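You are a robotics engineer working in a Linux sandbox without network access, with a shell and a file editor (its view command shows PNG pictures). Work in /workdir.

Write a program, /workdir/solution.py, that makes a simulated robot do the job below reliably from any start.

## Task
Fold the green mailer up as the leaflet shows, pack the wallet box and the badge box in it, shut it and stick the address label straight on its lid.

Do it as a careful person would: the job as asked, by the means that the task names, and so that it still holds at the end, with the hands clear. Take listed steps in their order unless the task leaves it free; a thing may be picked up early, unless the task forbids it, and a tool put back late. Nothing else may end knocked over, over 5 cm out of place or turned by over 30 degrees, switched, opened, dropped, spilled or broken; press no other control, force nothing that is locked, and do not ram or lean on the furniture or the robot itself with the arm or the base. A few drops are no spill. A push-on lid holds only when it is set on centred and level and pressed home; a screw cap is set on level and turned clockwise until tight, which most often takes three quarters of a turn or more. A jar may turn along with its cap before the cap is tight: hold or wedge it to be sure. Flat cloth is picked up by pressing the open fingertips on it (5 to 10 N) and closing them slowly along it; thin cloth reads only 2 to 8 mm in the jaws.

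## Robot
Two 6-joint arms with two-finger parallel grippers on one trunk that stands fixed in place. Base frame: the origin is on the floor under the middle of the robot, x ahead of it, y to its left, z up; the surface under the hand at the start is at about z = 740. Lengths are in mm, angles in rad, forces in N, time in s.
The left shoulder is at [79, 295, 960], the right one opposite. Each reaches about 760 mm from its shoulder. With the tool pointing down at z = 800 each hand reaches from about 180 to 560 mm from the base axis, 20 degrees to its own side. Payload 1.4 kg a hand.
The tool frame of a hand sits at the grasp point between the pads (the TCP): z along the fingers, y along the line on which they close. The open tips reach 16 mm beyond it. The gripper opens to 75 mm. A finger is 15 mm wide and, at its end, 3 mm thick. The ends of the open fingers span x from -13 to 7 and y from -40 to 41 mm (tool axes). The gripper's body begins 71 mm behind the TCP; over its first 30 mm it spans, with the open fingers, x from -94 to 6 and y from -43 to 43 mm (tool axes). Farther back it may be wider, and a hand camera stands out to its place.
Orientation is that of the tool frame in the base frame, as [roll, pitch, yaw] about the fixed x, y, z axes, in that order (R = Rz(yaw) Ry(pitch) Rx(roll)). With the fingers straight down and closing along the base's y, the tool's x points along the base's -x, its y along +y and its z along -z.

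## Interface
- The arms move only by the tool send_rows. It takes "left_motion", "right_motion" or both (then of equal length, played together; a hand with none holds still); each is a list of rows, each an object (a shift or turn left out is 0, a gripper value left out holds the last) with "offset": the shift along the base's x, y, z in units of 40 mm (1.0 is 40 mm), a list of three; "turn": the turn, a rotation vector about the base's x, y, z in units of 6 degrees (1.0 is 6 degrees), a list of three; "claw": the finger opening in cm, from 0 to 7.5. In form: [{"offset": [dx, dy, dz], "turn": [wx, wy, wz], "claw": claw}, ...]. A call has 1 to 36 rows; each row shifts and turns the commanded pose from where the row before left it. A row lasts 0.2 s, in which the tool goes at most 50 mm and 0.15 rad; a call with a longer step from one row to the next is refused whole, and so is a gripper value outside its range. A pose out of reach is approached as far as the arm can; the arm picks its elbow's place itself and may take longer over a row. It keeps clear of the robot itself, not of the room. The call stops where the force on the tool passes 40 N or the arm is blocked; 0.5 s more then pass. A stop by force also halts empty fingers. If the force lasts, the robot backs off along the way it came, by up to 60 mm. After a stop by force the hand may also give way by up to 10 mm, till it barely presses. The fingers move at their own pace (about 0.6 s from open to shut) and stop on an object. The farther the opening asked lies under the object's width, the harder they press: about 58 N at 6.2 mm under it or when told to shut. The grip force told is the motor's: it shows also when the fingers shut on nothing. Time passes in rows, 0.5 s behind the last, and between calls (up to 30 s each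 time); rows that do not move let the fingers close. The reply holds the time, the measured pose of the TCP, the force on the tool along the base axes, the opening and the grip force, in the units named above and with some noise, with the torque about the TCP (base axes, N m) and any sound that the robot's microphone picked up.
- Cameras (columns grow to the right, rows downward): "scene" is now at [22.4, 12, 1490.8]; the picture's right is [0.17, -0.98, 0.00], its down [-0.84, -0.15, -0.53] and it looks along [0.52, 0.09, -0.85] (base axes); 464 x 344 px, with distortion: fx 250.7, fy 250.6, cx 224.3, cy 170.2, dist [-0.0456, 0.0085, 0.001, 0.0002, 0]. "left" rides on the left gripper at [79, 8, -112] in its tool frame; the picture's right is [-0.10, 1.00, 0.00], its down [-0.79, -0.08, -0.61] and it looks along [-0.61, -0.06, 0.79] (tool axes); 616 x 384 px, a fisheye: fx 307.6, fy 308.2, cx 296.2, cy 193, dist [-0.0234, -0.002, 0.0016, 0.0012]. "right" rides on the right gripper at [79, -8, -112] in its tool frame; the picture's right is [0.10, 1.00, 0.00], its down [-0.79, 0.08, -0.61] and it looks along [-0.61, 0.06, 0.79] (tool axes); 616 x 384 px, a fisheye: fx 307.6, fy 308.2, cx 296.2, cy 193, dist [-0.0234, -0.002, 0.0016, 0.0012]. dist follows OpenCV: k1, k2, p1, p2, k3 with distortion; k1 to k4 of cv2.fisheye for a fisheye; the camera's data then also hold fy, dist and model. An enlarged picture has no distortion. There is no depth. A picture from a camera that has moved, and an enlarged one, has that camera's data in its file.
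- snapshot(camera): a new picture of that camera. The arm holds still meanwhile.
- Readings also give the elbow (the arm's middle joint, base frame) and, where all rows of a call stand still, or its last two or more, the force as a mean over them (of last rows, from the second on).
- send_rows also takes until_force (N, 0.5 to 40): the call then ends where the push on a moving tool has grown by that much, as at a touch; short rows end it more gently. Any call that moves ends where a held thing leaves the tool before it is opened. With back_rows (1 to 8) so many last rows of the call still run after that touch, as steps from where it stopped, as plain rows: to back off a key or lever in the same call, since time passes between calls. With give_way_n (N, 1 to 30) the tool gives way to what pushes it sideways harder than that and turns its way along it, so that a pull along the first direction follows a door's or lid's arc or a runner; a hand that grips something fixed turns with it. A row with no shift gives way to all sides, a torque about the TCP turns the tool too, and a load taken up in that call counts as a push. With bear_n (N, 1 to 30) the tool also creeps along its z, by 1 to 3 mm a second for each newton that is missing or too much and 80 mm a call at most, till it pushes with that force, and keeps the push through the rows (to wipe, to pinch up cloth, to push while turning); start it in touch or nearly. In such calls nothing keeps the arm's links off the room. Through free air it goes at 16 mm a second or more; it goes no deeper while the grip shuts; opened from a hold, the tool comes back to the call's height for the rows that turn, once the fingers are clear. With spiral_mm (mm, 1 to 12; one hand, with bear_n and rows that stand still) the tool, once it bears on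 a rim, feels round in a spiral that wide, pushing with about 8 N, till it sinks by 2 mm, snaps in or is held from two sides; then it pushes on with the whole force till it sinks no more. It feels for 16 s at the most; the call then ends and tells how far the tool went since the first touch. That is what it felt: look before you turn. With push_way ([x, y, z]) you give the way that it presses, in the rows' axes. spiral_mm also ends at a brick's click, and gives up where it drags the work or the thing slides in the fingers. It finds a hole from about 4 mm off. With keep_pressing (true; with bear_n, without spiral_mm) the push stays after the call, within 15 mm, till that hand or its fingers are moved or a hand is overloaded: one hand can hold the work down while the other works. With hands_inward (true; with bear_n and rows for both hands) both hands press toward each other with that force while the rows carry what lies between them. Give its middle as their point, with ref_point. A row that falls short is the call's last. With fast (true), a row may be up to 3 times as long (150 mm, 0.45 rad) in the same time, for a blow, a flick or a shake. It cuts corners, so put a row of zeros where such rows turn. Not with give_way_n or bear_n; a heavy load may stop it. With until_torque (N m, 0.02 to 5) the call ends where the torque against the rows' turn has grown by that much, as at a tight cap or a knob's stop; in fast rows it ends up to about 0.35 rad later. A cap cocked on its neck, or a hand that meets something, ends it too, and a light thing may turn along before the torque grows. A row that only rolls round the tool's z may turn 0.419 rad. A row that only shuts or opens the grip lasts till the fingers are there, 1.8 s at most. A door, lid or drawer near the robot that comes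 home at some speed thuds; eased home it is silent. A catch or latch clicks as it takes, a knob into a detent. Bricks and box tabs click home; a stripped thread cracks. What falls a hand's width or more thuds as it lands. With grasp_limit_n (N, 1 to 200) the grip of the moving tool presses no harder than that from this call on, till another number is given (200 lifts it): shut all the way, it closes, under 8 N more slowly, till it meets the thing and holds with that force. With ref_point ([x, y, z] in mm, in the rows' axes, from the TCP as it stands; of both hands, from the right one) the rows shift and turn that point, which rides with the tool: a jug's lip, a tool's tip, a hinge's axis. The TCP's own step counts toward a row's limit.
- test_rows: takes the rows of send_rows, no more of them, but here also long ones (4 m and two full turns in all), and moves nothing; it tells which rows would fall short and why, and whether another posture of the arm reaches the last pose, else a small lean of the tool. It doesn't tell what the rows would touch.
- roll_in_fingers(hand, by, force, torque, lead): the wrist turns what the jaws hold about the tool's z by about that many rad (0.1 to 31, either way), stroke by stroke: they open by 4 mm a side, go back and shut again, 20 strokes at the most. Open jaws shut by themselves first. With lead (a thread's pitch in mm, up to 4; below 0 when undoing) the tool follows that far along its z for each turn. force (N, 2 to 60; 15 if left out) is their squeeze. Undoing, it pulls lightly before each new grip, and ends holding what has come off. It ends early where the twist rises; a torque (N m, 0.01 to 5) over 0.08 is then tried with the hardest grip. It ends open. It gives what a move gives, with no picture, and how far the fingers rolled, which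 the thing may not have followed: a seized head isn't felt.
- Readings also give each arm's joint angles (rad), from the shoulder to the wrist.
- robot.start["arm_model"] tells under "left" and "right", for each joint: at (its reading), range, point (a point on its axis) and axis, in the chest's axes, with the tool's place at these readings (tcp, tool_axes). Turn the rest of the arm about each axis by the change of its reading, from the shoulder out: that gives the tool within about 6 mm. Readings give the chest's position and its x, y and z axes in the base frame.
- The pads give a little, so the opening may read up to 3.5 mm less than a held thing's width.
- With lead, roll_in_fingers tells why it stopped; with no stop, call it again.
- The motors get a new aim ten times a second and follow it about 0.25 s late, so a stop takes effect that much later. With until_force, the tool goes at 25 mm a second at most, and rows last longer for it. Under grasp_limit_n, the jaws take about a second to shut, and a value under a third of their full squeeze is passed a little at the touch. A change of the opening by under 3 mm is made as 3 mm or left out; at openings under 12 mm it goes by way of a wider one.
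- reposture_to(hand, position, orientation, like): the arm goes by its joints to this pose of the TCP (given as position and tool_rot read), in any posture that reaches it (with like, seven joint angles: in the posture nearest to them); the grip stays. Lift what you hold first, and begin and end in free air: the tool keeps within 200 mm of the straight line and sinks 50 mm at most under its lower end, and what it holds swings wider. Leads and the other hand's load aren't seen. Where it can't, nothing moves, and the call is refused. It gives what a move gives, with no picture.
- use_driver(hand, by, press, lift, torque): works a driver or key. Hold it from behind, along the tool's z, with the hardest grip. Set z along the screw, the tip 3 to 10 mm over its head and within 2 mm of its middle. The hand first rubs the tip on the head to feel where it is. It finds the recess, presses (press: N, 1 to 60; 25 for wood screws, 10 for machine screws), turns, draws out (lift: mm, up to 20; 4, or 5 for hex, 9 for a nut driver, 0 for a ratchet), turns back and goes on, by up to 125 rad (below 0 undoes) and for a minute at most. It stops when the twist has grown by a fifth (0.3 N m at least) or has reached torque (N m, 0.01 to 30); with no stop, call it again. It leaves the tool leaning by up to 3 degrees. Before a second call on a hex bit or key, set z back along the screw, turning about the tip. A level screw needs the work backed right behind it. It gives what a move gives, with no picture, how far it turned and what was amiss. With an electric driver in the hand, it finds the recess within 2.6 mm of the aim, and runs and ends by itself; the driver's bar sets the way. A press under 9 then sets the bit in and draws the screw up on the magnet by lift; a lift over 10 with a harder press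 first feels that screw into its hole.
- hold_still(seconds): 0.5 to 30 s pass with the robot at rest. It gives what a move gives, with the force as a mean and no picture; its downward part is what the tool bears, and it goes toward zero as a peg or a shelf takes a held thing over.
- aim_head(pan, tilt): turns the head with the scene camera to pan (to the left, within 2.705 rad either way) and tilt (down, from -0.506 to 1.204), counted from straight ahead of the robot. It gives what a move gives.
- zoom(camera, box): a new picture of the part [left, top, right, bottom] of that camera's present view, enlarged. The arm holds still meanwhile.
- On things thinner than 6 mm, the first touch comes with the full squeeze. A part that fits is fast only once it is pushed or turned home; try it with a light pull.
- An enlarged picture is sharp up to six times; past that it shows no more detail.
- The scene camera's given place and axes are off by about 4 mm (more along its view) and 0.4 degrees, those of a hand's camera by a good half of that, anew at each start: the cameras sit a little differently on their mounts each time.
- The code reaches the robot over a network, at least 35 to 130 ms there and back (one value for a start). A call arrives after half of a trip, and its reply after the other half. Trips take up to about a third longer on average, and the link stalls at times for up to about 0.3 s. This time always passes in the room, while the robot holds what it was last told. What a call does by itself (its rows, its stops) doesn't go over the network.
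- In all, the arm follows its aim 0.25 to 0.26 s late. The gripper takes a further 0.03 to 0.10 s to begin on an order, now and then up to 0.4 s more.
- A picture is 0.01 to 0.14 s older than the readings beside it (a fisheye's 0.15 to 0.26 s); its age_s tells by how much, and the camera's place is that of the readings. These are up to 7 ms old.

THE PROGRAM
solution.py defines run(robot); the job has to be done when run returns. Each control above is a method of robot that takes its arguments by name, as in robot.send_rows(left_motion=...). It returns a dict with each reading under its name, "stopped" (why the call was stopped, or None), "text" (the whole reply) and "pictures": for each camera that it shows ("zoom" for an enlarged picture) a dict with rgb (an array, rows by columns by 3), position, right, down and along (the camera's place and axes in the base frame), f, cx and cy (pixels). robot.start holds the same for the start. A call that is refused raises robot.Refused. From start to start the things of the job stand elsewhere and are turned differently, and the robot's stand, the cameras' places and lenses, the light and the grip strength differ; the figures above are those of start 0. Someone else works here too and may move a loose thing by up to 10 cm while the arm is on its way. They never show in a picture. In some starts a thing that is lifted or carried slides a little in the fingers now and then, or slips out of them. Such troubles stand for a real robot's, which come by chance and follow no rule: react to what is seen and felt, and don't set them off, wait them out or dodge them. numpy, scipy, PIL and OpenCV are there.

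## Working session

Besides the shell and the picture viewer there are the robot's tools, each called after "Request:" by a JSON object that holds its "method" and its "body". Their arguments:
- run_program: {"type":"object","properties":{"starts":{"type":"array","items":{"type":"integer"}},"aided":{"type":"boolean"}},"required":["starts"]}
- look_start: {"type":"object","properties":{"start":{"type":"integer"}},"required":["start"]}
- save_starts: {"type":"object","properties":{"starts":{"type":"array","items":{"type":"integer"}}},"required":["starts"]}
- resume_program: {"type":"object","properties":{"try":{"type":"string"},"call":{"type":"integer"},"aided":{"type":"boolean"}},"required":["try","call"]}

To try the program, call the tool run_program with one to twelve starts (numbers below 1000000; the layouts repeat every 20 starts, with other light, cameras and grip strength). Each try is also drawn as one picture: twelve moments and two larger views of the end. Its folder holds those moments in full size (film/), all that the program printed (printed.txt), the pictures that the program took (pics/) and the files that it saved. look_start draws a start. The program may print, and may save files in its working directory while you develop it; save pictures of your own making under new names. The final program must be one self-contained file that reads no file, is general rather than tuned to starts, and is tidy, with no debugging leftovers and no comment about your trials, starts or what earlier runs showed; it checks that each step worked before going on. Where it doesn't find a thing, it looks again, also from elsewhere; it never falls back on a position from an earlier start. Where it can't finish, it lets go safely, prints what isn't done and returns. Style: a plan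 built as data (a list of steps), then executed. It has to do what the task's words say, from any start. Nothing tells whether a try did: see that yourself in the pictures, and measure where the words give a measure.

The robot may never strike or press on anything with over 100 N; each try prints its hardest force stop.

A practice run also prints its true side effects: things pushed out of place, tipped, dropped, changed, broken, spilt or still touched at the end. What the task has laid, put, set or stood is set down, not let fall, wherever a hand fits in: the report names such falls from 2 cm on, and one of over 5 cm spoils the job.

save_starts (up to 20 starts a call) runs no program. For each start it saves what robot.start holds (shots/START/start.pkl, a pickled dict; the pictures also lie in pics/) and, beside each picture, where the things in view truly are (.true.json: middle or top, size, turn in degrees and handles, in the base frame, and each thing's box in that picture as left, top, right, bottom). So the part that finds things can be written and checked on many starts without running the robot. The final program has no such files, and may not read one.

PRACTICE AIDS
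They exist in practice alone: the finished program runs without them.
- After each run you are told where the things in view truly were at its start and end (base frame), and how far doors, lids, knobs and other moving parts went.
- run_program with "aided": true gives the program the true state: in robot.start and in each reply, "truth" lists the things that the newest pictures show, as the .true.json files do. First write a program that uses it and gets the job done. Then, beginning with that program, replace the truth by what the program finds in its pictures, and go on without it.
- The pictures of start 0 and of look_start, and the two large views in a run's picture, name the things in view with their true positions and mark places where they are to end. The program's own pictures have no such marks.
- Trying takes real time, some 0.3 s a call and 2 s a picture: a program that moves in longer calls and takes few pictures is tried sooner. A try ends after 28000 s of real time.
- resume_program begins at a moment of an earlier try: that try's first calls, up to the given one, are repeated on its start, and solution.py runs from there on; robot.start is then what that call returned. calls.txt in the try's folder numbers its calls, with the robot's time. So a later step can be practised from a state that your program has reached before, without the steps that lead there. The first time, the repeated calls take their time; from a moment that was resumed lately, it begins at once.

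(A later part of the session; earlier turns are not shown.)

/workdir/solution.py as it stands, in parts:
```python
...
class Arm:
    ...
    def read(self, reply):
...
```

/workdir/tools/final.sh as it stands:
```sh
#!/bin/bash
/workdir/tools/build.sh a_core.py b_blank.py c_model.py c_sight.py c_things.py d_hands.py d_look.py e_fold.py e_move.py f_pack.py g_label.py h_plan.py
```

```bash
cd /tmp; (timeout 280 python3 /workdir/tools/mock.py 12 1 0.004 2>&1 | tail -5) & (timeout 280 python3 /workdir/tools/mock.py 15 2 0.0 2>&1 | tail -5); wait; cd /workdir; tools/final.sh; python3 -c "import ast;ast.parse(open('solution.py').read())"; wc -l solution.py; awk 'length>120' solution.py | wc -l; cp solution.py tools/clean_v2.py; cp -r dev dev_bak_ctx25
```

```text
== 395 press the lid home t0 cpu108
== 400 lay the label on the lid t0 cpu108
== 412 smooth the label down t0 cpu110
== 430 press the lid home t0 cpu111
DONE
== 466 press the lid home t0 cpu131
== 471 lay the label on the lid t0 cpu131
== 482 smooth the label down t0 cpu133
== 500 press the lid home t0 cpu134
DONE
2721 solution.py
0
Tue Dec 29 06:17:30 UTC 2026
```

Request:
{"method": "run_program", "body": {"starts": [912,913,914,915,916,917,918,919,921,926,928,929]}}

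```text
start 912: the program ran to its end; ended at 1804 s after 498 calls; force stops 0; side effects: none; picture: runs/124_start912/film.png
truly, at the start (base frame, mm): green mailer middle [448.0, 3.0, 741.0], turned -117.0 degrees; wallet box middle [444.0, 290.0, 749.0], turned -51.0 degrees; green mailer inside top [451.0, 1.0, 743.0], turned -117.0 degrees; badge box middle [615.0, 301.0, 748.0], turned -106.0 degrees; address label middle [628.0, -310.0, 815.0], turned -73.0 degrees; green mailer left front ear middle [422.0, 130.0, 741.0], turned to -0.0 degrees (shut 90.0, open 0.0); green mailer front wall middle [376.0, 39.0, 741.0], turned to 0.0 degrees (shut 90.0, open 0.0); green mailer right front ear middle [331.0, -53.0, 741.0], turned to -0.0 degrees (shut 90.0, open 0.0); green mailer left outer wall middle [498.0, 104.0, 741.0], turned to -0.0 degrees (shut 90.0, open 0.0); green mailer left wall top middle [513.0, 133.0, 741.0], turned to -0.0 degrees (shut 90.0, open 0.0); green mailer left inner wall middle [527.0, 162.0, 741.0], turned to -0.0 degrees (shut 90.0, open 0.0); green mailer right inner wall middle [368.0, -156.0, 741.0], turned to -0.0 degrees (shut 90.0, open 0.0); green mailer right wall top middle [383.0, -128.0, 741.0], turned to -0.0 degrees (shut 90.0, open 0.0); green mailer right outer wall middle [397.0, -98.0, 741.0], turned to -0.0 degrees (shut 90.0, open 0.0); green mailer left back ear middle [565.0, 59.0, 741.0], turned to 0.0 degrees (shut 90.0, open 0.0); green mailer right back ear middle [473.0, -124.0, 741.0], turned to 0.0 degrees (shut 90.0, open 0.0)
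truly, at the end (base frame, mm): green mailer middle [422.0, 19.0, 741.0], turned -89.0 degrees; wallet box middle [434.0, 21.0, 752.0], turned -88.0 degrees; green mailer inside top [426.0, 19.0, 743.0], turned -89.0 degrees; badge box middle [438.0, 15.0, 769.0], turned 91.0 degrees; address label middle [628.0, -310.0, 815.0], turned -73.0 degrees; green mailer left wall top middle [421.0, 99.0, 800.0], turned to 94.2 degrees (shut 90.0, open 0.0); green mailer left lid wing middle [454.0, 90.0, 851.0], turned to 92.6 degrees (shut 90.0, open 0.0); green mailer left outer wall middle [421.0, 102.0, 771.0], turned to 89.5 degrees (shut 90.0, open 0.0); green mailer left inner wall middle [421.0, 95.0, 771.0], turned to 85.1 degrees (shut 90.0, open 0.0)
truly, parts that move: green mailer left front ear turns from 90 (shut) to 0 (open) degrees: -0 at the start, -25.4 to 125.8 on the way, 89.4 at the end; green mailer front wall turns from 90 (shut) to 0 (open) degrees: 0 at the start, 0 to 133.9 on the way, 89.5 at the end; green mailer right front ear turns from 90 (shut) to 0 (open) degrees: -0 at the start, -14 to 141 on the way, 89.4 at the end; green mailer left outer wall turns from 90 (shut) to 0 (open) degrees: -0 at the start, -0.6 to 94.6 on the way, 89.5 at the end; green mailer left wall top turns from 90 (shut) to 0 (open) degrees: -0 at the start, -0.5 to 97.9 on the way, 94.2 at the end; green mailer left inner wall turns from 90 (shut) to 0 (open) degrees: -0 at the start, -1 to 103.7 on the way, 85.1 at the end; green mailer right inner wall turns from 90 (shut) to 0 (open) degrees: -0 at the start, -0.8 to 108.4 on the way, 84.6 at the end; green mailer right wall top turns from 90 (shut) to 0 (open) degrees: -0 at the start, -0.5 to 98.7 on the way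, 94.7 at the end
Stopped, as the green mailer isn't to be seen. Not done: fold the flap; fold the left wing; fold the right wing; bend the lid down; fold the flap again; tuck the flap in; press the lid home; lay the label on the lid; smooth the label down.

start 913: the program ran to its end; ended at 2364 s after 659 calls; force stops 0; side effects: none; picture: runs/124_start913/film.png
truly, at the start (base frame, mm): green mailer middle [303.0, -37.0, 741.0], turned -111.0 degrees; wallet box middle [372.0, 220.0, 749.0], turned -3.0 degrees; green mailer inside top [306.0, -38.0, 743.0], turned -111.0 degrees; badge box middle [234.0, 401.0, 748.0], turned -9.0 degrees; address label middle [316.0, -344.0, 815.0], turned -80.0 degrees; green mailer right outer wall middle [262.0, -142.0, 741.0], turned to -0.0 degrees (shut 90.0, open 0.0); green mailer right back ear middle [340.0, -161.0, 741.0], turned to 0.0 degrees (shut 90.0, open 0.0); green mailer back wall middle [378.0, -66.0, 741.0], turned to -0.0 degrees (shut 90.0, open 0.0); green mailer right wall top middle [250.0, -173.0, 741.0], turned to -0.0 degrees (shut 90.0, open 0.0); green mailer right front ear middle [191.0, -104.0, 741.0], turned to -0.0 degrees (shut 90.0, open 0.0); green mailer front wall middle [227.0, -8.0, 741.0], turned to 0.0 degrees (shut 90.0, open 0.0); green mailer right inner wall middle [238.0, -203.0, 741.0], turned to -0.0 degrees (shut 90.0, open 0.0); green mailer right lid wing middle [419.0, -182.0, 741.0], turned to 0.0 degrees (shut 90.0, open 0.0); green mailer left wall top middle [355.0, 99.0, 741.0], turned to -0.0 degrees (shut 90.0, open 0.0); green mailer left front ear middle [265.0, 87.0, 741.0], turned to -0.0 degrees (shut 90.0, open 0.0);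 green mailer left inner wall middle [367.0, 129.0, 741.0], turned to -0.0 degrees (shut 90.0, open 0.0)
truly, at the end (base frame, mm): address label middle [413.0, -13.0, 800.0], turned -89.0 degrees; label feeder middle [353.0, -334.0, 777.0], turned -82.0 degrees; hanger bar middle [325.0, -746.0, 746.0], turned 180.0 degrees; green mailer left wall top middle [406.0, 92.0, 800.0], turned to 93.6 degrees (shut 90.0, open 0.0); green mailer left outer wall middle [406.0, 96.0, 771.0], turned to 89.5 degrees (shut 90.0, open 0.0); green mailer left inner wall middle [406.0, 89.0, 771.0], turned to 85.7 degrees (shut 90.0, open 0.0); green mailer left lid wing middle [407.0, 82.0, 777.0], turned to 95.4 degrees (shut 90.0, open 0.0)
truly, parts that move: green mailer right outer wall turns from 90 (shut) to 0 (open) degrees: -0 at the start, -2.8 to 90.4 on the way, 89.5 at the end; green mailer right back ear turns from 90 (shut) to 0 (open) degrees: 0 at the start, -6.4 to 151.3 on the way, 89.5 at the end; green mailer back wall turns from 90 (shut) to 0 (open) degrees: -0 at the start, -0 to 92.8 on the way, 91.2 at the end; green mailer right wall top turns from 90 (shut) to 0 (open) degrees: -0 at the start, -0.6 to 98.4 on the way, 93.3 at the end; green mailer right front ear turns from 90 (shut) to 0 (open) degrees: -0 at the start, -8.4 to 148.1 on the way, 89.4 at the end; green mailer front wall turns from 90 (shut) to 0 (open) degrees: 0 at the start, 0 to 140.5 on the way, 89.2 at the end; green mailer right inner wall turns from 90 (shut) to 0 (open) degrees: -0 at the start, -0.2 to 99.2 on the way, 86 at the end; green mailer right lid wing turns from 90 (shut) to 0 (open) degrees: 0 at the start, -19.8 to 160.7 on the way, 93.6 at the end
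The mailer is packed, shut and labelled.

start 914: the program ran to its end; ended at 2455 s after 652 calls; force stops 0; side effects: none; picture: runs/124_start914/film.png
truly, at the start (base frame, mm): green mailer middle [406.0, 58.0, 741.0], turned -88.0 degrees; wallet box middle [450.0, 349.0, 749.0], turned -94.0 degrees; green mailer inside top [410.0, 58.0, 743.0], turned -88.0 degrees; badge box middle [563.0, 351.0, 748.0], turned -160.0 degrees; address label middle [511.0, -311.0, 815.0], turned -75.0 degrees; green mailer right front ear middle [331.0, -48.0, 741.0], turned to -0.0 degrees (shut 90.0, open 0.0); green mailer front wall middle [326.0, 54.0, 741.0], turned to 0.0 degrees (shut 90.0, open 0.0); green mailer right outer wall middle [410.0, -55.0, 741.0], turned to -0.0 degrees (shut 90.0, open 0.0); green mailer right wall top middle [412.0, -88.0, 741.0], turned to -0.0 degrees (shut 90.0, open 0.0); green mailer right inner wall middle [413.0, -120.0, 741.0], turned to -0.0 degrees (shut 90.0, open 0.0); green mailer left front ear middle [323.0, 157.0, 741.0], turned to -0.0 degrees (shut 90.0, open 0.0); green mailer right back ear middle [490.0, -42.0, 741.0], turned to 0.0 degrees (shut 90.0, open 0.0); green mailer back wall middle [487.0, 61.0, 741.0], turned to -0.0 degrees (shut 90.0, open 0.0); green mailer left outer wall middle [402.0, 170.0, 741.0], turned to -0.0 degrees (shut 90.0, open 0.0); green mailer left wall top middle [401.0, 203.0, 741.0], turned to -0.0 degrees (shut 90.0, open 0.0); green mailer left inner wall middle [399.0, 235.0, 741.0], turned to -0.0 degrees (shut 90.0, open 0.0)
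truly, at the end (base frame, mm): address label middle [384.0, 43.0, 800.0], turned -86.0 degrees; green mailer left wall top middle [379.0, 145.0, 800.0], turned to 93.2 degrees (shut 90.0, open 0.0); green mailer left outer wall middle [378.0, 148.0, 771.0], turned to 89.5 degrees (shut 90.0, open 0.0); label feeder middle [550.0, -300.0, 777.0], turned -75.0 degrees; green mailer left inner wall middle [379.0, 141.0, 771.0], turned to 86.1 degrees (shut 90.0, open 0.0); green mailer left lid wing middle [380.0, 135.0, 777.0], turned to 94.6 degrees (shut 90.0, open 0.0); hanger bar middle [525.0, -695.0, 746.0], turned -180.0 degrees; green mailer lid middle [384.0, 65.0, 798.0], turned to 91.4 degrees (shut 90.0, open 0.0); green mailer front wall middle [332.0, 62.0, 771.0], turned to 89.2 degrees (shut 90.0, open 0.0); green mailer tuck flap middle [335.0, 62.0, 770.0], turned to 88.1 degrees (shut 90.0, open 0.0)
truly, parts that move: green mailer right front ear turns from 90 (shut) to 0 (open) degrees: -0 at the start, -19.7 to 145.2 on the way, 89.4 at the end; green mailer front wall turns from 90 (shut) to 0 (open) degrees: 0 at the start, 0 to 141 on the way, 89.2 at the end; green mailer right outer wall turns from 90 (shut) to 0 (open) degrees: -0 at the start, -0.9 to 90.4 on the way, 89.6 at the end; green mailer right wall top turns from 90 (shut) to 0 (open) degrees: -0 at the start, -0.7 to 98.9 on the way, 94.5 at the end; green mailer right inner wall turns from 90 (shut) to 0 (open) degrees: -0 at the start, -0.1 to 109.2 on the way, 84.7 at the end; green mailer left front ear turns from 90 (shut) to 0 (open) degrees: -0 at the start, -11.1 to 128.8 on the way, 89.4 at the end; green mailer right back ear turns from 90 (shut) to 0 (open) degrees: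 0 at the start, -3.4 to 144.6 on the way, 89.5 at the end; green mailer back wall turns from 90 (shut) to 0 (open) degrees: -0 at the start, -0 to 92.8 on the way, 91.2 at the end
The mailer is packed, shut and labelled.

start 915: the program ran to its end; ended at 2207 s after 612 calls; force stops 0; side effects: none; picture: runs/124_start915/film.png
truly, at the start (base frame, mm): green mailer middle [342.0, -30.0, 741.0], turned -109.0 degrees; wallet box middle [243.0, 250.0, 749.0], turned -151.0 degrees; green mailer inside top [346.0, -32.0, 743.0], turned -109.0 degrees; badge box middle [469.0, 300.0, 748.0], turned 67.0 degrees; address label middle [389.0, -404.0, 815.0], turned -69.0 degrees; green mailer right outer wall middle [306.0, -137.0, 741.0], turned to -0.0 degrees (shut 90.0, open 0.0); green mailer right wall top middle [296.0, -169.0, 741.0], turned to -0.0 degrees (shut 90.0, open 0.0); green mailer left front ear middle [300.0, 92.0, 741.0], turned to -0.0 degrees (shut 90.0, open 0.0); green mailer right back ear middle [385.0, -153.0, 741.0], turned to 0.0 degrees (shut 90.0, open 0.0); green mailer right inner wall middle [285.0, -199.0, 741.0], turned to -0.0 degrees (shut 90.0, open 0.0); green mailer right front ear middle [234.0, -102.0, 741.0], turned to -0.0 degrees (shut 90.0, open 0.0); green mailer left wall top middle [389.0, 108.0, 741.0], turned to -0.0 degrees (shut 90.0, open 0.0); green mailer left inner wall middle [399.0, 138.0, 741.0], turned to -0.0 degrees (shut 90.0, open 0.0); green mailer left outer wall middle [378.0, 77.0, 741.0], turned to -0.0 degrees (shut 90.0, open 0.0); green mailer back wall middle [419.0, -56.0, 741.0], turned to -0.0 degrees (shut 90.0, open 0.0); green mailer front wall middle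 [266.0, -5.0, 741.0], turned to 0.0 degrees (shut 90.0, open 0.0)
truly, at the end (base frame, mm): address label middle [424.0, -19.0, 800.0], turned -91.0 degrees; label feeder middle [427.0, -390.0, 777.0], turned -69.0 degrees; green mailer left wall top middle [427.0, 85.0, 800.0], turned to 93.4 degrees (shut 90.0, open 0.0); hanger bar middle [375.0, -796.0, 746.0], turned 180.0 degrees; green mailer left outer wall middle [427.0, 89.0, 771.0], turned to 89.5 degrees (shut 90.0, open 0.0); green mailer right wall top middle [427.0, -75.0, 800.0], turned to 92.1 degrees (shut 90.0, open 0.0); green mailer left inner wall middle [427.0, 81.0, 771.0], turned to 85.9 degrees (shut 90.0, open 0.0)
truly, parts that move: green mailer right outer wall turns from 90 (shut) to 0 (open) degrees: -0 at the start, -0.1 to 90.4 on the way, 89.5 at the end; green mailer right wall top turns from 90 (shut) to 0 (open) degrees: -0 at the start, -0.4 to 95.3 on the way, 92.1 at the end; green mailer left front ear turns from 90 (shut) to 0 (open) degrees: -0 at the start, -14.4 to 131.8 on the way, 89.4 at the end; green mailer right back ear turns from 90 (shut) to 0 (open) degrees: 0 at the start, -4.9 to 148.7 on the way, 89.5 at the end; green mailer right inner wall turns from 90 (shut) to 0 (open) degrees: -0 at the start, -1.2 to 109.3 on the way, 87.2 at the end; green mailer right front ear turns from 90 (shut) to 0 (open) degrees: -0 at the start, -29.4 to 148.6 on the way, 89.4 at the end; green mailer left wall top turns from 90 (shut) to 0 (open) degrees: -0 at the start, -0.5 to 97.8 on the way, 93.4 at the end; green mailer left inner wall turns from 90 (shut) to 0 (open) degrees: -0 at the start, -0.3 to 109.6 on the way, 85.9 at the end
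The mailer is packed, shut and labelled.

start 916: the program ran to its end; ended at 2156 s after 601 calls; force stops 0; side effects: none; picture: runs/124_start916/film.png
truly, at the start (base frame, mm): green mailer middle [437.0, 49.0, 742.0], turned -114.0 degrees; wallet box middle [462.0, 264.0, 751.0], turned -164.0 degrees; green mailer inside top [441.0, 47.0, 743.0], turned -114.0 degrees; badge box middle [647.0, 156.0, 748.0], turned 110.0 degrees; address label middle [406.0, -373.0, 815.0], turned -111.0 degrees; green mailer left front ear middle [405.0, 175.0, 742.0], turned to -0.0 degrees (shut 90.0, open 0.0); green mailer front wall middle [363.0, 81.0, 742.0], turned to 0.0 degrees (shut 90.0, open 0.0); green mailer left outer wall middle [482.0, 152.0, 742.0], turned to 0.0 degrees (shut 90.0, open 0.0); green mailer left wall top middle [496.0, 182.0, 742.0], turned to -0.0 degrees (shut 90.0, open 0.0); green mailer left inner wall middle [509.0, 212.0, 741.0], turned to -0.0 degrees (shut 90.0, open 0.0); green mailer right inner wall middle [365.0, -114.0, 742.0], turned to -0.0 degrees (shut 90.0, open 0.0); green mailer right front ear middle [323.0, -13.0, 742.0], turned to 0.0 degrees (shut 90.0, open 0.0); green mailer right wall top middle [378.0, -85.0, 742.0], turned to -0.0 degrees (shut 90.0, open 0.0); green mailer left back ear middle [551.0, 111.0, 742.0], turned to 0.0 degrees (shut 90.0, open 0.0); green mailer right outer wall middle [391.0, -55.0, 742.0], turned to -0.0 degrees (shut 90.0, open 0.0); green mailer back wall middle [511.0, 16.0, 742.0], turned to -0.0 degrees (shut 90.0, open 0.0)
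truly, at the end (base frame, mm): address label middle [406.0, 80.0, 800.0], turned -80.0 degrees; label feeder middle [444.0, -382.0, 777.0], turned -116.0 degrees; green mailer left wall top middle [390.0, 181.0, 800.0], turned to 93.6 degrees (shut 90.0, open 0.0); green mailer left outer wall middle [390.0, 185.0, 771.0], turned to 89.5 degrees (shut 90.0, open 0.0); green mailer left inner wall middle [391.0, 178.0, 771.0], turned to 85.7 degrees (shut 90.0, open 0.0); green mailer left lid wing middle [393.0, 172.0, 777.0], turned to 94.2 degrees (shut 90.0, open 0.0); green mailer lid middle [403.0, 102.0, 798.0], turned to 91.5 degrees (shut 90.0, open 0.0); green mailer front wall middle [351.0, 94.0, 771.0], turned to 89.2 degrees (shut 90.0, open 0.0); green mailer tuck flap middle [354.0, 95.0, 770.0], turned to 88.1 degrees (shut 90.0, open 0.0); green mailer back wall middle [453.0, 110.0, 771.0], turned to 91.2 degrees (shut 90.0, open 0.0)
truly, parts that move: green mailer left front ear turns from 90 (shut) to 0 (open) degrees: -0 at the start, -2.6 to 125.9 on the way, 89.4 at the end; green mailer front wall turns from 90 (shut) to 0 (open) degrees: 0 at the start, 0 to 133.5 on the way, 89.2 at the end; green mailer left outer wall turns from 90 (shut) to 0 (open) degrees: 0 at the start, -0.4 to 95.5 on the way, 89.5 at the end; green mailer left wall top turns from 90 (shut) to 0 (open) degrees: -0 at the start, -0.9 to 97.2 on the way, 93.6 at the end; green mailer left inner wall turns from 90 (shut) to 0 (open) degrees: -0 at the start, -0.8 to 100.9 on the way, 85.7 at the end; green mailer right inner wall turns from 90 (shut) to 0 (open) degrees: -0 at the start, -0 to 110.3 on the way, 84.6 at the end; green mailer right front ear turns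 from 90 (shut) to 0 (open) degrees: 0 at the start, -25.7 to 146.9 on the way, 89.4 at the end; green mailer right wall top turns from 90 (shut) to 0 (open) degrees: -0 at the start, -0.3 to 98.5 on the way, 94.7 at the end
Trying to pack the badge box: a move was stopped in row 20 (left hand): the held thing left the tool; the commanded pose is now the measured one.
The mailer is packed, shut and labelled.

start 917: the program ran to its end; ended at 2279 s after 627 calls; force stops 0; side effects: none; picture: runs/124_start917/film.png
truly, at the start (base frame, mm): green mailer middle [338.0, -30.0, 742.0], turned -52.0 degrees; wallet box middle [487.0, 214.0, 751.0], turned -63.0 degrees; green mailer inside top [341.0, -28.0, 743.0], turned -52.0 degrees; badge box middle [380.0, 363.0, 748.0], turned 32.0 degrees; address label middle [489.0, -280.0, 815.0], turned -124.0 degrees; green mailer right front ear middle [337.0, -160.0, 742.0], turned to -0.0 degrees (shut 90.0, open 0.0); green mailer front wall middle [274.0, -80.0, 741.0], turned to 0.0 degrees (shut 90.0, open 0.0); green mailer right outer wall middle [407.0, -120.0, 742.0], turned to -0.0 degrees (shut 90.0, open 0.0); green mailer right wall top middle [427.0, -146.0, 742.0], turned to -0.0 degrees (shut 90.0, open 0.0); green mailer right inner wall middle [446.0, -171.0, 742.0], turned to -0.0 degrees (shut 90.0, open 0.0); green mailer left front ear middle [212.0, 2.0, 741.0], turned to 0.0 degrees (shut 90.0, open 0.0); green mailer right back ear middle [464.0, -63.0, 742.0], turned to -0.0 degrees (shut 90.0, open 0.0); green mailer back wall middle [402.0, 19.0, 742.0], turned to 0.0 degrees (shut 90.0, open 0.0); green mailer left inner wall middle [229.0, 111.0, 742.0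], turned to -0.0 degrees (shut 90.0, open 0.0); green mailer left back ear middle [339.0, 99.0, 742.0], turned to 0.0 degrees (shut 90.0, open 0.0); green mailer left wall top middle [249.0, 85.0, 742.0], turned to -0.0 degrees (shut 90.0, open 0.0)
truly, at the end (base frame, mm): address label middle [414.0, -13.0, 800.0], turned -90.0 degrees; label feeder middle [523.0, -303.0, 777.0], turned -124.0 degrees; hanger bar middle [425.0, -746.0, 746.0], turned 180.0 degrees; green mailer left wall top middle [412.0, 89.0, 800.0], turned to 93.4 degrees (shut 90.0, open 0.0); green mailer right wall top middle [412.0, -71.0, 800.0], turned to 94.2 degrees (shut 90.0, open 0.0)
truly, parts that move: green mailer right front ear turns from 90 (shut) to 0 (open) degrees: -0 at the start, -19.5 to 145.8 on the way, 89.4 at the end; green mailer front wall turns from 90 (shut) to 0 (open) degrees: 0 at the start, 0 to 140.7 on the way, 89.2 at the end; green mailer right outer wall turns from 90 (shut) to 0 (open) degrees: -0 at the start, -0.1 to 90.4 on the way, 89.6 at the end; green mailer right wall top turns from 90 (shut) to 0 (open) degrees: -0 at the start, -0.7 to 99.3 on the way, 94.2 at the end; green mailer right inner wall turns from 90 (shut) to 0 (open) degrees: -0 at the start, -0.9 to 97.1 on the way, 85.1 at the end; green mailer left front ear turns from 90 (shut) to 0 (open) degrees: 0 at the start, -15.1 to 131.2 on the way, 89.4 at the end; green mailer right back ear turns from 90 (shut) to 0 (open) degrees: -0 at the start, -4.5 to 152.5 on the way, 89.5 at the end; green mailer back wall turns from 90 (shut) to 0 (open) degrees: 0 at the start, 0 to 92.7 on the way, 91.2 at the end
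The mailer is packed, shut and labelled.

start 918: the program ran to its end; ended at 2177 s after 606 calls; force stops 0; side effects: none; picture: runs/124_start918/film.png
truly, at the start (base frame, mm): green mailer middle [297.0, 59.0, 741.0], turned -92.0 degrees; wallet box middle [376.0, 331.0, 749.0], turned 87.0 degrees; green mailer inside top [301.0, 59.0, 743.0], turned -92.0 degrees; badge box middle [504.0, 321.0, 748.0], turned 59.0 degrees; address label middle [407.0, -346.0, 815.0], turned -126.0 degrees; green mailer right outer wall middle [293.0, -54.0, 741.0], turned to -0.0 degrees (shut 90.0, open 0.0); green mailer right wall top middle [292.0, -87.0, 741.0], turned to -0.0 degrees (shut 90.0, open 0.0); green mailer right front ear middle [214.0, -41.0, 741.0], turned to -0.0 degrees (shut 90.0, open 0.0); green mailer right inner wall middle [291.0, -119.0, 741.0], turned to -0.0 degrees (shut 90.0, open 0.0); green mailer right back ear middle [373.0, -46.0, 741.0], turned to 0.0 degrees (shut 90.0, open 0.0); green mailer front wall middle [216.0, 62.0, 741.0], turned to 0.0 degrees (shut 90.0, open 0.0); green mailer back wall middle [378.0, 57.0, 741.0], turned to -0.0 degrees (shut 90.0, open 0.0); green mailer left inner wall middle [302.0, 237.0, 741.0], turned to -0.0 degrees (shut 90.0, open 0.0); green mailer left wall top middle [301.0, 205.0, 741.0], turned to -0.0 degrees (shut 90.0, open 0.0); green mailer left outer wall middle [300.0, 172.0, 741.0], turned to -0.0 degrees (shut 90.0, open 0.0); green mailer right lid wing middle [454.0, -39.0, 741.0], turned to 0.0 degrees (shut 90.0, open 0.0)
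truly, at the end (base frame, mm): address label middle [404.0, 82.0, 800.0], turned -79.0 degrees; label feeder middle [444.0, -368.0, 777.0], turned -125.0 degrees; green mailer left wall top middle [370.0, 181.0, 800.0], turned to 93.9 degrees (shut 90.0, open 0.0); green mailer left outer wall middle [369.0, 184.0, 771.0], turned to 89.5 degrees (shut 90.0, open 0.0); green mailer left inner wall middle [371.0, 177.0, 771.0], turned to 85.4 degrees (shut 90.0, open 0.0); green mailer left lid wing middle [373.0, 171.0, 777.0], turned to 95.6 degrees (shut 90.0, open 0.0); hanger bar middle [375.0, -746.0, 746.0], turned 180.0 degrees; green mailer lid middle [390.0, 103.0, 798.0], turned to 91.4 degrees (shut 90.0, open 0.0); green mailer front wall middle [339.0, 91.0, 771.0], turned to 89.2 degrees (shut 90.0, open 0.0); green mailer tuck flap middle [342.0, 91.0, 770.0], turned to 88.1 degrees (shut 90.0, open 0.0); green mailer back wall middle [439.0, 116.0, 771.0], turned to 91.2 degrees (shut 90.0, open 0.0)
truly, parts that move: green mailer right outer wall turns from 90 (shut) to 0 (open) degrees: -0 at the start, -3.6 to 90.4 on the way, 89.6 at the end; green mailer right wall top turns from 90 (shut) to 0 (open) degrees: -0 at the start, -0.5 to 99.2 on the way, 94.7 at the end; green mailer right front ear turns from 90 (shut) to 0 (open) degrees: -0 at the start, -11.1 to 145.1 on the way, 89.4 at the end; green mailer right inner wall turns from 90 (shut) to 0 (open) degrees: -0 at the start, -0.1 to 98.5 on the way, 84.6 at the end; green mailer right back ear turns from 90 (shut) to 0 (open) degrees: 0 at the start, -0.2 to 147.8 on the way, 89.5 at the end; green mailer front wall turns from 90 (shut) to 0 (open) degrees: 0 at the start, 0 to 139.7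 on the way, 89.2 at the end; green mailer back wall turns from 90 (shut) to 0 (open) degrees: -0 at the start, -0 to 92.7 on the way, 91.2 at the end; green mailer left inner wall turns from 90 (shut) to 0 (open) degrees: -0 at the start, -0.8 to 103 on the way, 85.4 at the end
The mailer is packed, shut and labelled.

start 919: the program ran to its end; ended at 2832 s after 652 calls; force stops 0; side effects: none; picture: runs/124_start919/film.png
truly, at the start (base frame, mm): green mailer middle [259.0, 60.0, 741.0], turned -118.0 degrees; wallet box middle [283.0, 255.0, 751.0], turned -180.0 degrees; green mailer inside top [263.0, 59.0, 743.0], turned -118.0 degrees; badge box middle [442.0, 365.0, 748.0], turned 154.0 degrees; address label middle [399.0, -271.0, 815.0], turned -119.0 degrees; green mailer left inner wall middle [342.0, 218.0, 741.0], turned to 0.0 degrees (shut 90.0, open 0.0); green mailer right back ear middle [282.0, -67.0, 741.0], turned to 0.0 degrees (shut 90.0, open 0.0); green mailer left wall top middle [327.0, 189.0, 741.0], turned to -0.0 degrees (shut 90.0, open 0.0); green mailer back wall middle [331.0, 23.0, 741.0], turned to -0.0 degrees (shut 90.0, open 0.0); green mailer right outer wall middle [207.0, -40.0, 741.0], turned to 0.0 degrees (shut 90.0, open 0.0); green mailer left outer wall middle [312.0, 160.0, 741.0], turned to -0.0 degrees (shut 90.0, open 0.0); green mailer left front ear middle [237.0, 188.0, 742.0], turned to -0.0 degrees (shut 90.0, open 0.0); green mailer right wall top middle [191.0, -69.0, 741.0], turned to 0.0 degrees (shut 90.0, open 0.0); green mailer right lid wing middle [358.0, -97.0, 741.0], turned to 0.0 degrees (shut 90.0, open 0.0); green mailer lid middle [401.0, -14.0, 741.0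], turned to -0.0 degrees (shut 90.0, open 0.0); green mailer right inner wall middle [177.0, -97.0, 741.0], turned to 0.0 degrees (shut 90.0, open 0.0)
truly, at the end (base frame, mm): green mailer middle [359.0, 215.0, 742.0], turned -51.0 degrees; wallet box middle [324.0, 403.0, 749.0], turned 178.0 degrees; green mailer inside top [362.0, 218.0, 743.0], turned -51.0 degrees; badge box middle [456.0, 393.0, 748.0], turned 154.0 degrees; address label middle [399.0, -271.0, 815.0], turned -119.0 degrees; green mailer left lid wing middle [342.0, 322.0, 851.0], turned to -2.8 degrees (shut 90.0, open 0.0); green mailer tuck flap middle [402.0, 250.0, 926.0], turned to 0.1 degrees (shut 90.0, open 0.0); green mailer left wall top middle [309.0, 277.0, 800.0], turned to 94.4 degrees (shut 90.0, open 0.0); green mailer left back ear middle [331.0, 296.0, 770.0], turned to 89.4 degrees (shut 90.0, open 0.0); green mailer left outer wall middle [306.0, 280.0, 771.0], turned to 89.5 degrees (shut 90.0, open 0.0); green mailer lid middle [401.0, 249.0, 850.0], turned to -0.2 degrees (shut 90.0, open 0.0); green mailer left inner wall middle [311.0, 274.0, 771.0], turned to 84.9 degrees (shut 90.0, open 0.0); green mailer left front ear middle [286.0, 258.0, 770.0], turned to 89.4 degrees (shut 90.0, open 0.0); label feeder middle [434.0, -291.0, 777.0], turned -119.0 degrees; green mailer back wall middle [400.0, 248.0, 771.0], turned to 89.0 degrees (shut 90.0, open 0.0); green mailer front wall middle [319.0, 182.0, 771.0], turned to 88.7 degrees (shut 90.0, open 0.0)
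truly, parts that move: green mailer left inner wall turns from 90 (shut) to 0 (open) degrees: 0 at the start, -0.1 to 98.6 on the way, 84.9 at the end; green mailer right back ear turns from 90 (shut) to 0 (open) degrees: 0 at the start, 0 to 130.7 on the way, 62.7 at the end; green mailer left wall top turns from 90 (shut) to 0 (open) degrees: -0 at the start, -0.5 to 98.2 on the way, 94.4 at the end; green mailer back wall turns from 90 (shut) to 0 (open) degrees: -0 at the start, -0.1 to 92.7 on the way, 89 at the end; green mailer right outer wall turns from 90 (shut) to 0 (open) degrees: 0 at the start, -2.7 to 4.1 on the way, -0 at the end; green mailer left outer wall turns from 90 (shut) to 0 (open) degrees: -0 at the start, -0.9 to 90.5 on the way, 89.5 at the end; green mailer left front ear turns from 90 (shut) to 0 (open) degrees: -0 at the start, -16.7 to 132.6 on the way, 89.4 at the end; green mailer right wall top turns from 90 (shut) to 0 (open) degrees: 0 at the start, -0.6 to 6.1 on the way, 0.1 at the end
Trying to close the right side: there is no room to push the right ears in.
Trying to close the right side: there is no room to push the right ears in.
Trying to close the right side: there is no room to push the right ears in.
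Trying to close the right side: there is no room to push the right ears in.
Stopped, as 4 tries to close the right side have failed. Not done: crease the right inner wall; close the right side; pack the wallet box; pack the badge box; fold the flap; fold the left wing; fold the right wing; bend the lid down; fold the flap again; tuck the flap in; press the lid home; lay the label on the lid; smooth the label down.

start 921: the program ran to its end; ended at 2670 s after 726 calls; force stops 0; side effects: none; picture: runs/124_start921/film.png
truly, at the start (base frame, mm): green mailer middle [314.0, 115.0, 741.0], turned -77.0 degrees; wallet box middle [412.0, 325.0, 749.0], turned 123.0 degrees; green mailer inside top [318.0, 116.0, 743.0], turned -77.0 degrees; badge box middle [558.0, 371.0, 748.0], turned -84.0 degrees; address label middle [452.0, -255.0, 815.0], turned -61.0 degrees; green mailer left inner wall middle [273.0, 288.0, 741.0], turned to -0.0 degrees (shut 90.0, open 0.0); green mailer left wall top middle [280.0, 257.0, 741.0], turned to -0.0 degrees (shut 90.0, open 0.0); green mailer right front ear middle [261.0, -3.0, 741.0], turned to -0.0 degrees (shut 90.0, open 0.0); green mailer left outer wall middle [288.0, 225.0, 741.0], turned to -0.0 degrees (shut 90.0, open 0.0); green mailer right wall top middle [348.0, -27.0, 741.0], turned to -0.0 degrees (shut 90.0, open 0.0); green mailer right outer wall middle [340.0, 5.0, 741.0], turned to -0.0 degrees (shut 90.0, open 0.0); green mailer right inner wall middle [356.0, -58.0, 741.0], turned to -0.0 degrees (shut 90.0, open 0.0); green mailer left back ear middle [368.0, 233.0, 741.0], turned to 0.0 degrees (shut 90.0, open 0.0); green mailer left front ear middle [213.0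, 196.0, 741.0], turned to -0.0 degrees (shut 90.0, open 0.0); green mailer front wall middle [236.0, 97.0, 741.0], turned to 0.0 degrees (shut 90.0, open 0.0); green mailer right back ear middle [415.0, 34.0, 741.0], turned to 0.0 degrees (shut 90.0, open 0.0)
truly, at the end (base frame, mm): address label middle [424.0, -21.0, 800.0], turned -99.0 degrees; hanger bar middle [375.0, -696.0, 746.0], turned 180.0 degrees; label feeder middle [487.0, -235.0, 777.0], turned -61.0 degrees; green mailer right wall top middle [413.0, -80.0, 800.0], turned to 94.7 degrees (shut 90.0, open 0.0)
truly, parts that move: green mailer left inner wall turns from 90 (shut) to 0 (open) degrees: -0 at the start, -0.8 to 98.2 on the way, 85.1 at the end; green mailer left wall top turns from 90 (shut) to 0 (open) degrees: -0 at the start, -0.7 to 97.8 on the way, 94.2 at the end; green mailer right front ear turns from 90 (shut) to 0 (open) degrees: -0 at the start, -29.4 to 149.2 on the way, 89.4 at the end; green mailer left outer wall turns from 90 (shut) to 0 (open) degrees: -0 at the start, -0.1 to 90.5 on the way, 89.6 at the end; green mailer right wall top turns from 90 (shut) to 0 (open) degrees: -0 at the start, -0.6 to 98.2 on the way, 94.7 at the end; green mailer right outer wall turns from 90 (shut) to 0 (open) degrees: -0 at the start, -2.7 to 89.7 on the way, 89.6 at the end; green mailer right inner wall turns from 90 (shut) to 0 (open) degrees: -0 at the start, -0.1 to 98.6 on the way, 84.6 at the end; green mailer left back ear turns from 90 (shut) to 0 (open) degrees: 0 at the start, -5.6 to 128.5 on the way, 89.5 at the end
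The mailer is packed, shut and labelled.

start 926: the program ran to its end; ended at 2238 s after 617 calls; force stops 0; side effects: none; picture: runs/124_start926/film.png
truly, at the start (base frame, mm): green mailer middle [367.0, -3.0, 741.0], turned -54.0 degrees; wallet box middle [578.0, 182.0, 751.0], turned -16.0 degrees; green mailer inside top [370.0, -1.0, 743.0], turned -54.0 degrees; badge box middle [296.0, 269.0, 748.0], turned -9.0 degrees; address label middle [499.0, -291.0, 815.0], turned -106.0 degrees; green mailer left back ear middle [371.0, 127.0, 741.0], turned to 0.0 degrees (shut 90.0, open 0.0); green mailer left inner wall middle [263.0, 141.0, 742.0], turned to -0.0 degrees (shut 90.0, open 0.0); green mailer left lid wing middle [442.0, 167.0, 742.0], turned to 0.0 degrees (shut 90.0, open 0.0); green mailer left wall top middle [282.0, 115.0, 742.0], turned to -0.0 degrees (shut 90.0, open 0.0); green mailer left outer wall middle [301.0, 88.0, 741.0], turned to 0.0 degrees (shut 90.0, open 0.0); green mailer front wall middle [302.0, -50.0, 741.0], turned to 0.0 degrees (shut 90.0, open 0.0); green mailer back wall middle [433.0, 45.0, 742.0], turned to 0.0 degrees (shut 90.0, open 0.0); green mailer lid middle [497.0, 91.0, 741.0], turned to -0.0 degrees (shut 90.0, open 0.0); green mailer left front ear middle [243.0, 33.0, 741.0], turned to -0.0 degrees (shut 90.0, open 0.0); green mailer right front ear middle [363.0, -133.0, 741.0], turned to -0.0 degrees (shut 90.0, open 0.0); green mailer tuck flap middle [558.0, 136.0, 741.0], turned to -0.0 degrees (shut 90.0, open 0.0)
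truly, at the end (base frame, mm): address label middle [429.0, -16.0, 800.0], turned -98.0 degrees; label feeder middle [537.0, -298.0, 777.0], turned -109.0 degrees; green mailer left wall top middle [440.0, 84.0, 800.0], turned to 94.2 degrees (shut 90.0, open 0.0); green mailer right wall top middle [419.0, -75.0, 800.0], turned to 93.6 degrees (shut 90.0, open 0.0); hanger bar middle [425.0, -796.0, 746.0], turned 180.0 degrees
truly, parts that move: green mailer left back ear turns from 90 (shut) to 0 (open) degrees: 0 at the start, -4.6 to 130.9 on the way, 89.5 at the end; green mailer left inner wall turns from 90 (shut) to 0 (open) degrees: -0 at the start, -0.4 to 108.4 on the way, 85.1 at the end; green mailer left lid wing turns from 90 (shut) to 0 (open) degrees: 0 at the start, -20.1 to 160.1 on the way, 92.2 at the end; green mailer left wall top turns from 90 (shut) to 0 (open) degrees: -0 at the start, -0.6 to 98.2 on the way, 94.2 at the end; green mailer left outer wall turns from 90 (shut) to 0 (open) degrees: 0 at the start, -2.7 to 90.4 on the way, 89.6 at the end; green mailer front wall turns from 90 (shut) to 0 (open) degrees: 0 at the start, 0 to 140.4 on the way, 89.2 at the end; green mailer back wall turns from 90 (shut) to 0 (open) degrees: 0 at the start, 0 to 92.7 on the way, 91.2 at the end; green mailer lid turns from 90 (shut) to 0 (open) degrees: -0 at the start, -1.7 to 91.5 on the way, 91.5 at the end
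The mailer is packed, shut and labelled.

start 928: the program ran to its end; ended at 2165 s after 613 calls; force stops 0; side effects: none; picture: runs/124_start928/film.png
truly, at the start (base frame, mm): green mailer middle [450.0, 162.0, 741.0], turned -56.0 degrees; wallet box middle [477.0, 414.0, 749.0], turned 73.0 degrees; green mailer inside top [453.0, 164.0, 743.0], turned -56.0 degrees; badge box middle [601.0, 297.0, 751.0], turned 120.0 degrees; address label middle [551.0, -137.0, 815.0], turned -67.0 degrees; green mailer left inner wall middle [350.0, 310.0, 741.0], turned to 0.0 degrees (shut 90.0, open 0.0); green mailer left wall top middle [368.0, 283.0, 741.0], turned to 0.0 degrees (shut 90.0, open 0.0); green mailer left outer wall middle [387.0, 256.0, 741.0], turned to 0.0 degrees (shut 90.0, open 0.0); green mailer left front ear middle [326.0, 203.0, 741.0], turned to -0.0 degrees (shut 90.0, open 0.0); green mailer left back ear middle [458.0, 292.0, 741.0], turned to 0.0 degrees (shut 90.0, open 0.0); green mailer front wall middle [383.0, 117.0, 742.0], turned to -0.0 degrees (shut 90.0, open 0.0); green mailer right front ear middle [441.0, 33.0, 742.0], turned to -0.0 degrees (shut 90.0, open 0.0); green mailer left lid wing middle [531.0, 330.0, 741.0], turned to 0.0 degrees (shut 90.0, open 0.0); green mailer back wall middle [517.0, 208.0, 741.0], turned to -0.0 degrees (shut 90.0, open 0.0); green mailer right outer wall middle [513.0, 69.0, 741.0], turned to -0.0 degrees (shut 90.0, open 0.0); green mailer right wall top middle [531.0, 41.0, 741.0], turned to -0.0 degrees (shut 90.0, open 0.0)
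truly, at the end (base frame, mm): address label middle [383.0, -8.0, 800.0], turned -108.0 degrees; hanger bar middle [475.0, -646.0, 746.0], turned 180.0 degrees; green mailer left wall top middle [417.0, 85.0, 800.0], turned to 93.4 degrees (shut 90.0, open 0.0); green mailer right wall top middle [368.0, -68.0, 800.0], turned to 94.7 degrees (shut 90.0, open 0.0); green mailer left outer wall middle [418.0, 88.0, 771.0], turned to 89.5 degrees (shut 90.0, open 0.0); green mailer right outer wall middle [367.0, -71.0, 771.0], turned to 89.6 degrees (shut 90.0, open 0.0)
truly, parts that move: green mailer left inner wall turns from 90 (shut) to 0 (open) degrees: 0 at the start, -1.1 to 108.6 on the way, 85.9 at the end; green mailer left wall top turns from 90 (shut) to 0 (open) degrees: 0 at the start, -0.5 to 99 on the way, 93.4 at the end; green mailer left outer wall turns from 90 (shut) to 0 (open) degrees: 0 at the start, -0.1 to 94.3 on the way, 89.5 at the end; green mailer left front ear turns from 90 (shut) to 0 (open) degrees: -0 at the start, -8.7 to 129 on the way, 89.4 at the end; green mailer left back ear turns from 90 (shut) to 0 (open) degrees: 0 at the start, 0 to 127.4 on the way, 89.5 at the end; green mailer front wall turns from 90 (shut) to 0 (open) degrees: -0 at the start, -0 to 140.7 on the way, 89.2 at the end; green mailer right front ear turns from 90 (shut) to 0 (open) degrees: -0 at the start, -29.7 to 142.1 on the way, 89.4 at the end; green mailer left lid wing turns from 90 (shut) to 0 (open) degrees: 0 at the start, -25.5 to 158.5 on the way, 94.6 at the end
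Trying to pack the badge box: a move was stopped in row 13 (left hand): the held thing left the tool; the commanded pose is now the measured one.
Trying to fold the flap: the fingertip has slid off the flap.
The mailer is packed, shut and labelled.

start 929: the program ran to its end; ended at 1999 s after 493 calls; force stops 0; side effects: none; picture: runs/124_start929/film.png
truly, at the start (base frame, mm): green mailer middle [286.0, 32.0, 742.0], turned -118.0 degrees; wallet box middle [440.0, 195.0, 751.0], turned -117.0 degrees; green mailer inside top [290.0, 31.0, 743.0], turned -118.0 degrees; badge box middle [556.0, 253.0, 748.0], turned -90.0 degrees; address label middle [446.0, -307.0, 815.0], turned -52.0 degrees; green mailer right back ear middle [308.0, -95.0, 741.0], turned to 0.0 degrees (shut 90.0, open 0.0); green mailer right lid wing middle [384.0, -126.0, 742.0], turned to 0.0 degrees (shut 90.0, open 0.0); green mailer right outer wall middle [233.0, -67.0, 742.0], turned to -0.0 degrees (shut 90.0, open 0.0); green mailer right wall top middle [217.0, -96.0, 742.0], turned to -0.0 degrees (shut 90.0, open 0.0); green mailer right inner wall middle [202.0, -124.0, 742.0], turned to -0.0 degrees (shut 90.0, open 0.0); green mailer back wall middle [358.0, -6.0, 741.0], turned to 0.0 degrees (shut 90.0, open 0.0); green mailer lid middle [428.0, -44.0, 742.0], turned to -0.0 degrees (shut 90.0, open 0.0); green mailer right front ear middle [168.0, -20.0, 742.0], turned to -0.0 degrees (shut 90.0, open 0.0); green mailer left outer wall middle [340.0, 132.0, 742.0], turned to 0.0 degrees (shut 90.0, open 0.0); green mailer left wall top middle [356.0, 161.0, 742.0], turned to -0.0 degrees (shut 90.0, open 0.0); green mailer left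 front ear middle [265.0, 160.0, 742.0], turned to -0.0 degrees (shut 90.0, open 0.0)
truly, at the end (base frame, mm): green mailer middle [461.0, 81.0, 741.0], turned -80.0 degrees; wallet box middle [448.0, 379.0, 749.0], turned -117.0 degrees; green mailer inside top [464.0, 81.0, 743.0], turned -80.0 degrees; badge box middle [525.0, 464.0, 748.0], turned -90.0 degrees; address label middle [446.0, -307.0, 815.0], turned -52.0 degrees; label feeder middle [478.0, -282.0, 777.0], turned -52.0 degrees; green mailer left wall top middle [439.0, 200.0, 791.0], turned to 27.2 degrees (shut 90.0, open 0.0); green mailer left inner wall middle [443.0, 174.0, 805.0], turned to 78.8 degrees (shut 90.0, open 0.0); green mailer left outer wall middle [442.0, 181.0, 765.0], turned to 51.1 degrees (shut 90.0, open 0.0); green mailer left lid wing middle [521.0, 187.0, 847.0], turned to -4.8 degrees (shut 90.0, open 0.0); green mailer left front ear middle [413.0, 157.0, 772.0], turned to 81.0 degrees (shut 90.0, open 0.0); hanger bar middle [375.0, -746.0, 746.0], turned 180.0 degrees; green mailer left back ear middle [481.0, 169.0, 774.0], turned to 80.9 degrees (shut 90.0, open 0.0)
truly, parts that move: green mailer right back ear turns from 90 (shut) to 0 (open) degrees: 0 at the start, 0 to 136.7 on the way, 65 at the end; green mailer right lid wing turns from 90 (shut) to 0 (open) degrees: 0 at the start, -0.5 to 1.2 on the way, -0.4 at the end; green mailer right outer wall turns from 90 (shut) to 0 (open) degrees: -0 at the start, -3.5 to 8.1 on the way, 0.8 at the end; green mailer right wall top turns from 90 (shut) to 0 (open) degrees: -0 at the start, -0.5 to 1.1 on the way, 0 at the end; green mailer right inner wall turns from 90 (shut) to 0 (open) degrees: -0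 at the start, -0 to 1.7 on the way, 0.3 at the end; green mailer back wall turns from 90 (shut) to 0 (open) degrees: 0 at the start, 0 to 92.8 on the way, 76.7 at the end; green mailer lid turns from 90 (shut) to 0 (open) degrees: -0 at the start, -1.8 to 2.8 on the way, -0 at the end; green mailer right front ear turns from 90 (shut) to 0 (open) degrees: -0 at the start, -22.5 to 132.9 on the way, 67.5 at the end
Stopped, as 4 tries to close the left side have failed. Not done: crease the left inner wall; tip the back wall upright; tip the front wall upright; close the left side; crease the right inner wall; close the right side; pack the wallet box; pack the badge box; fold the flap; fold the left wing; fold the right wing; bend the lid down; fold the flap again; tuck the flap in; press the lid home; lay the label on the lid; smooth the label down.
```

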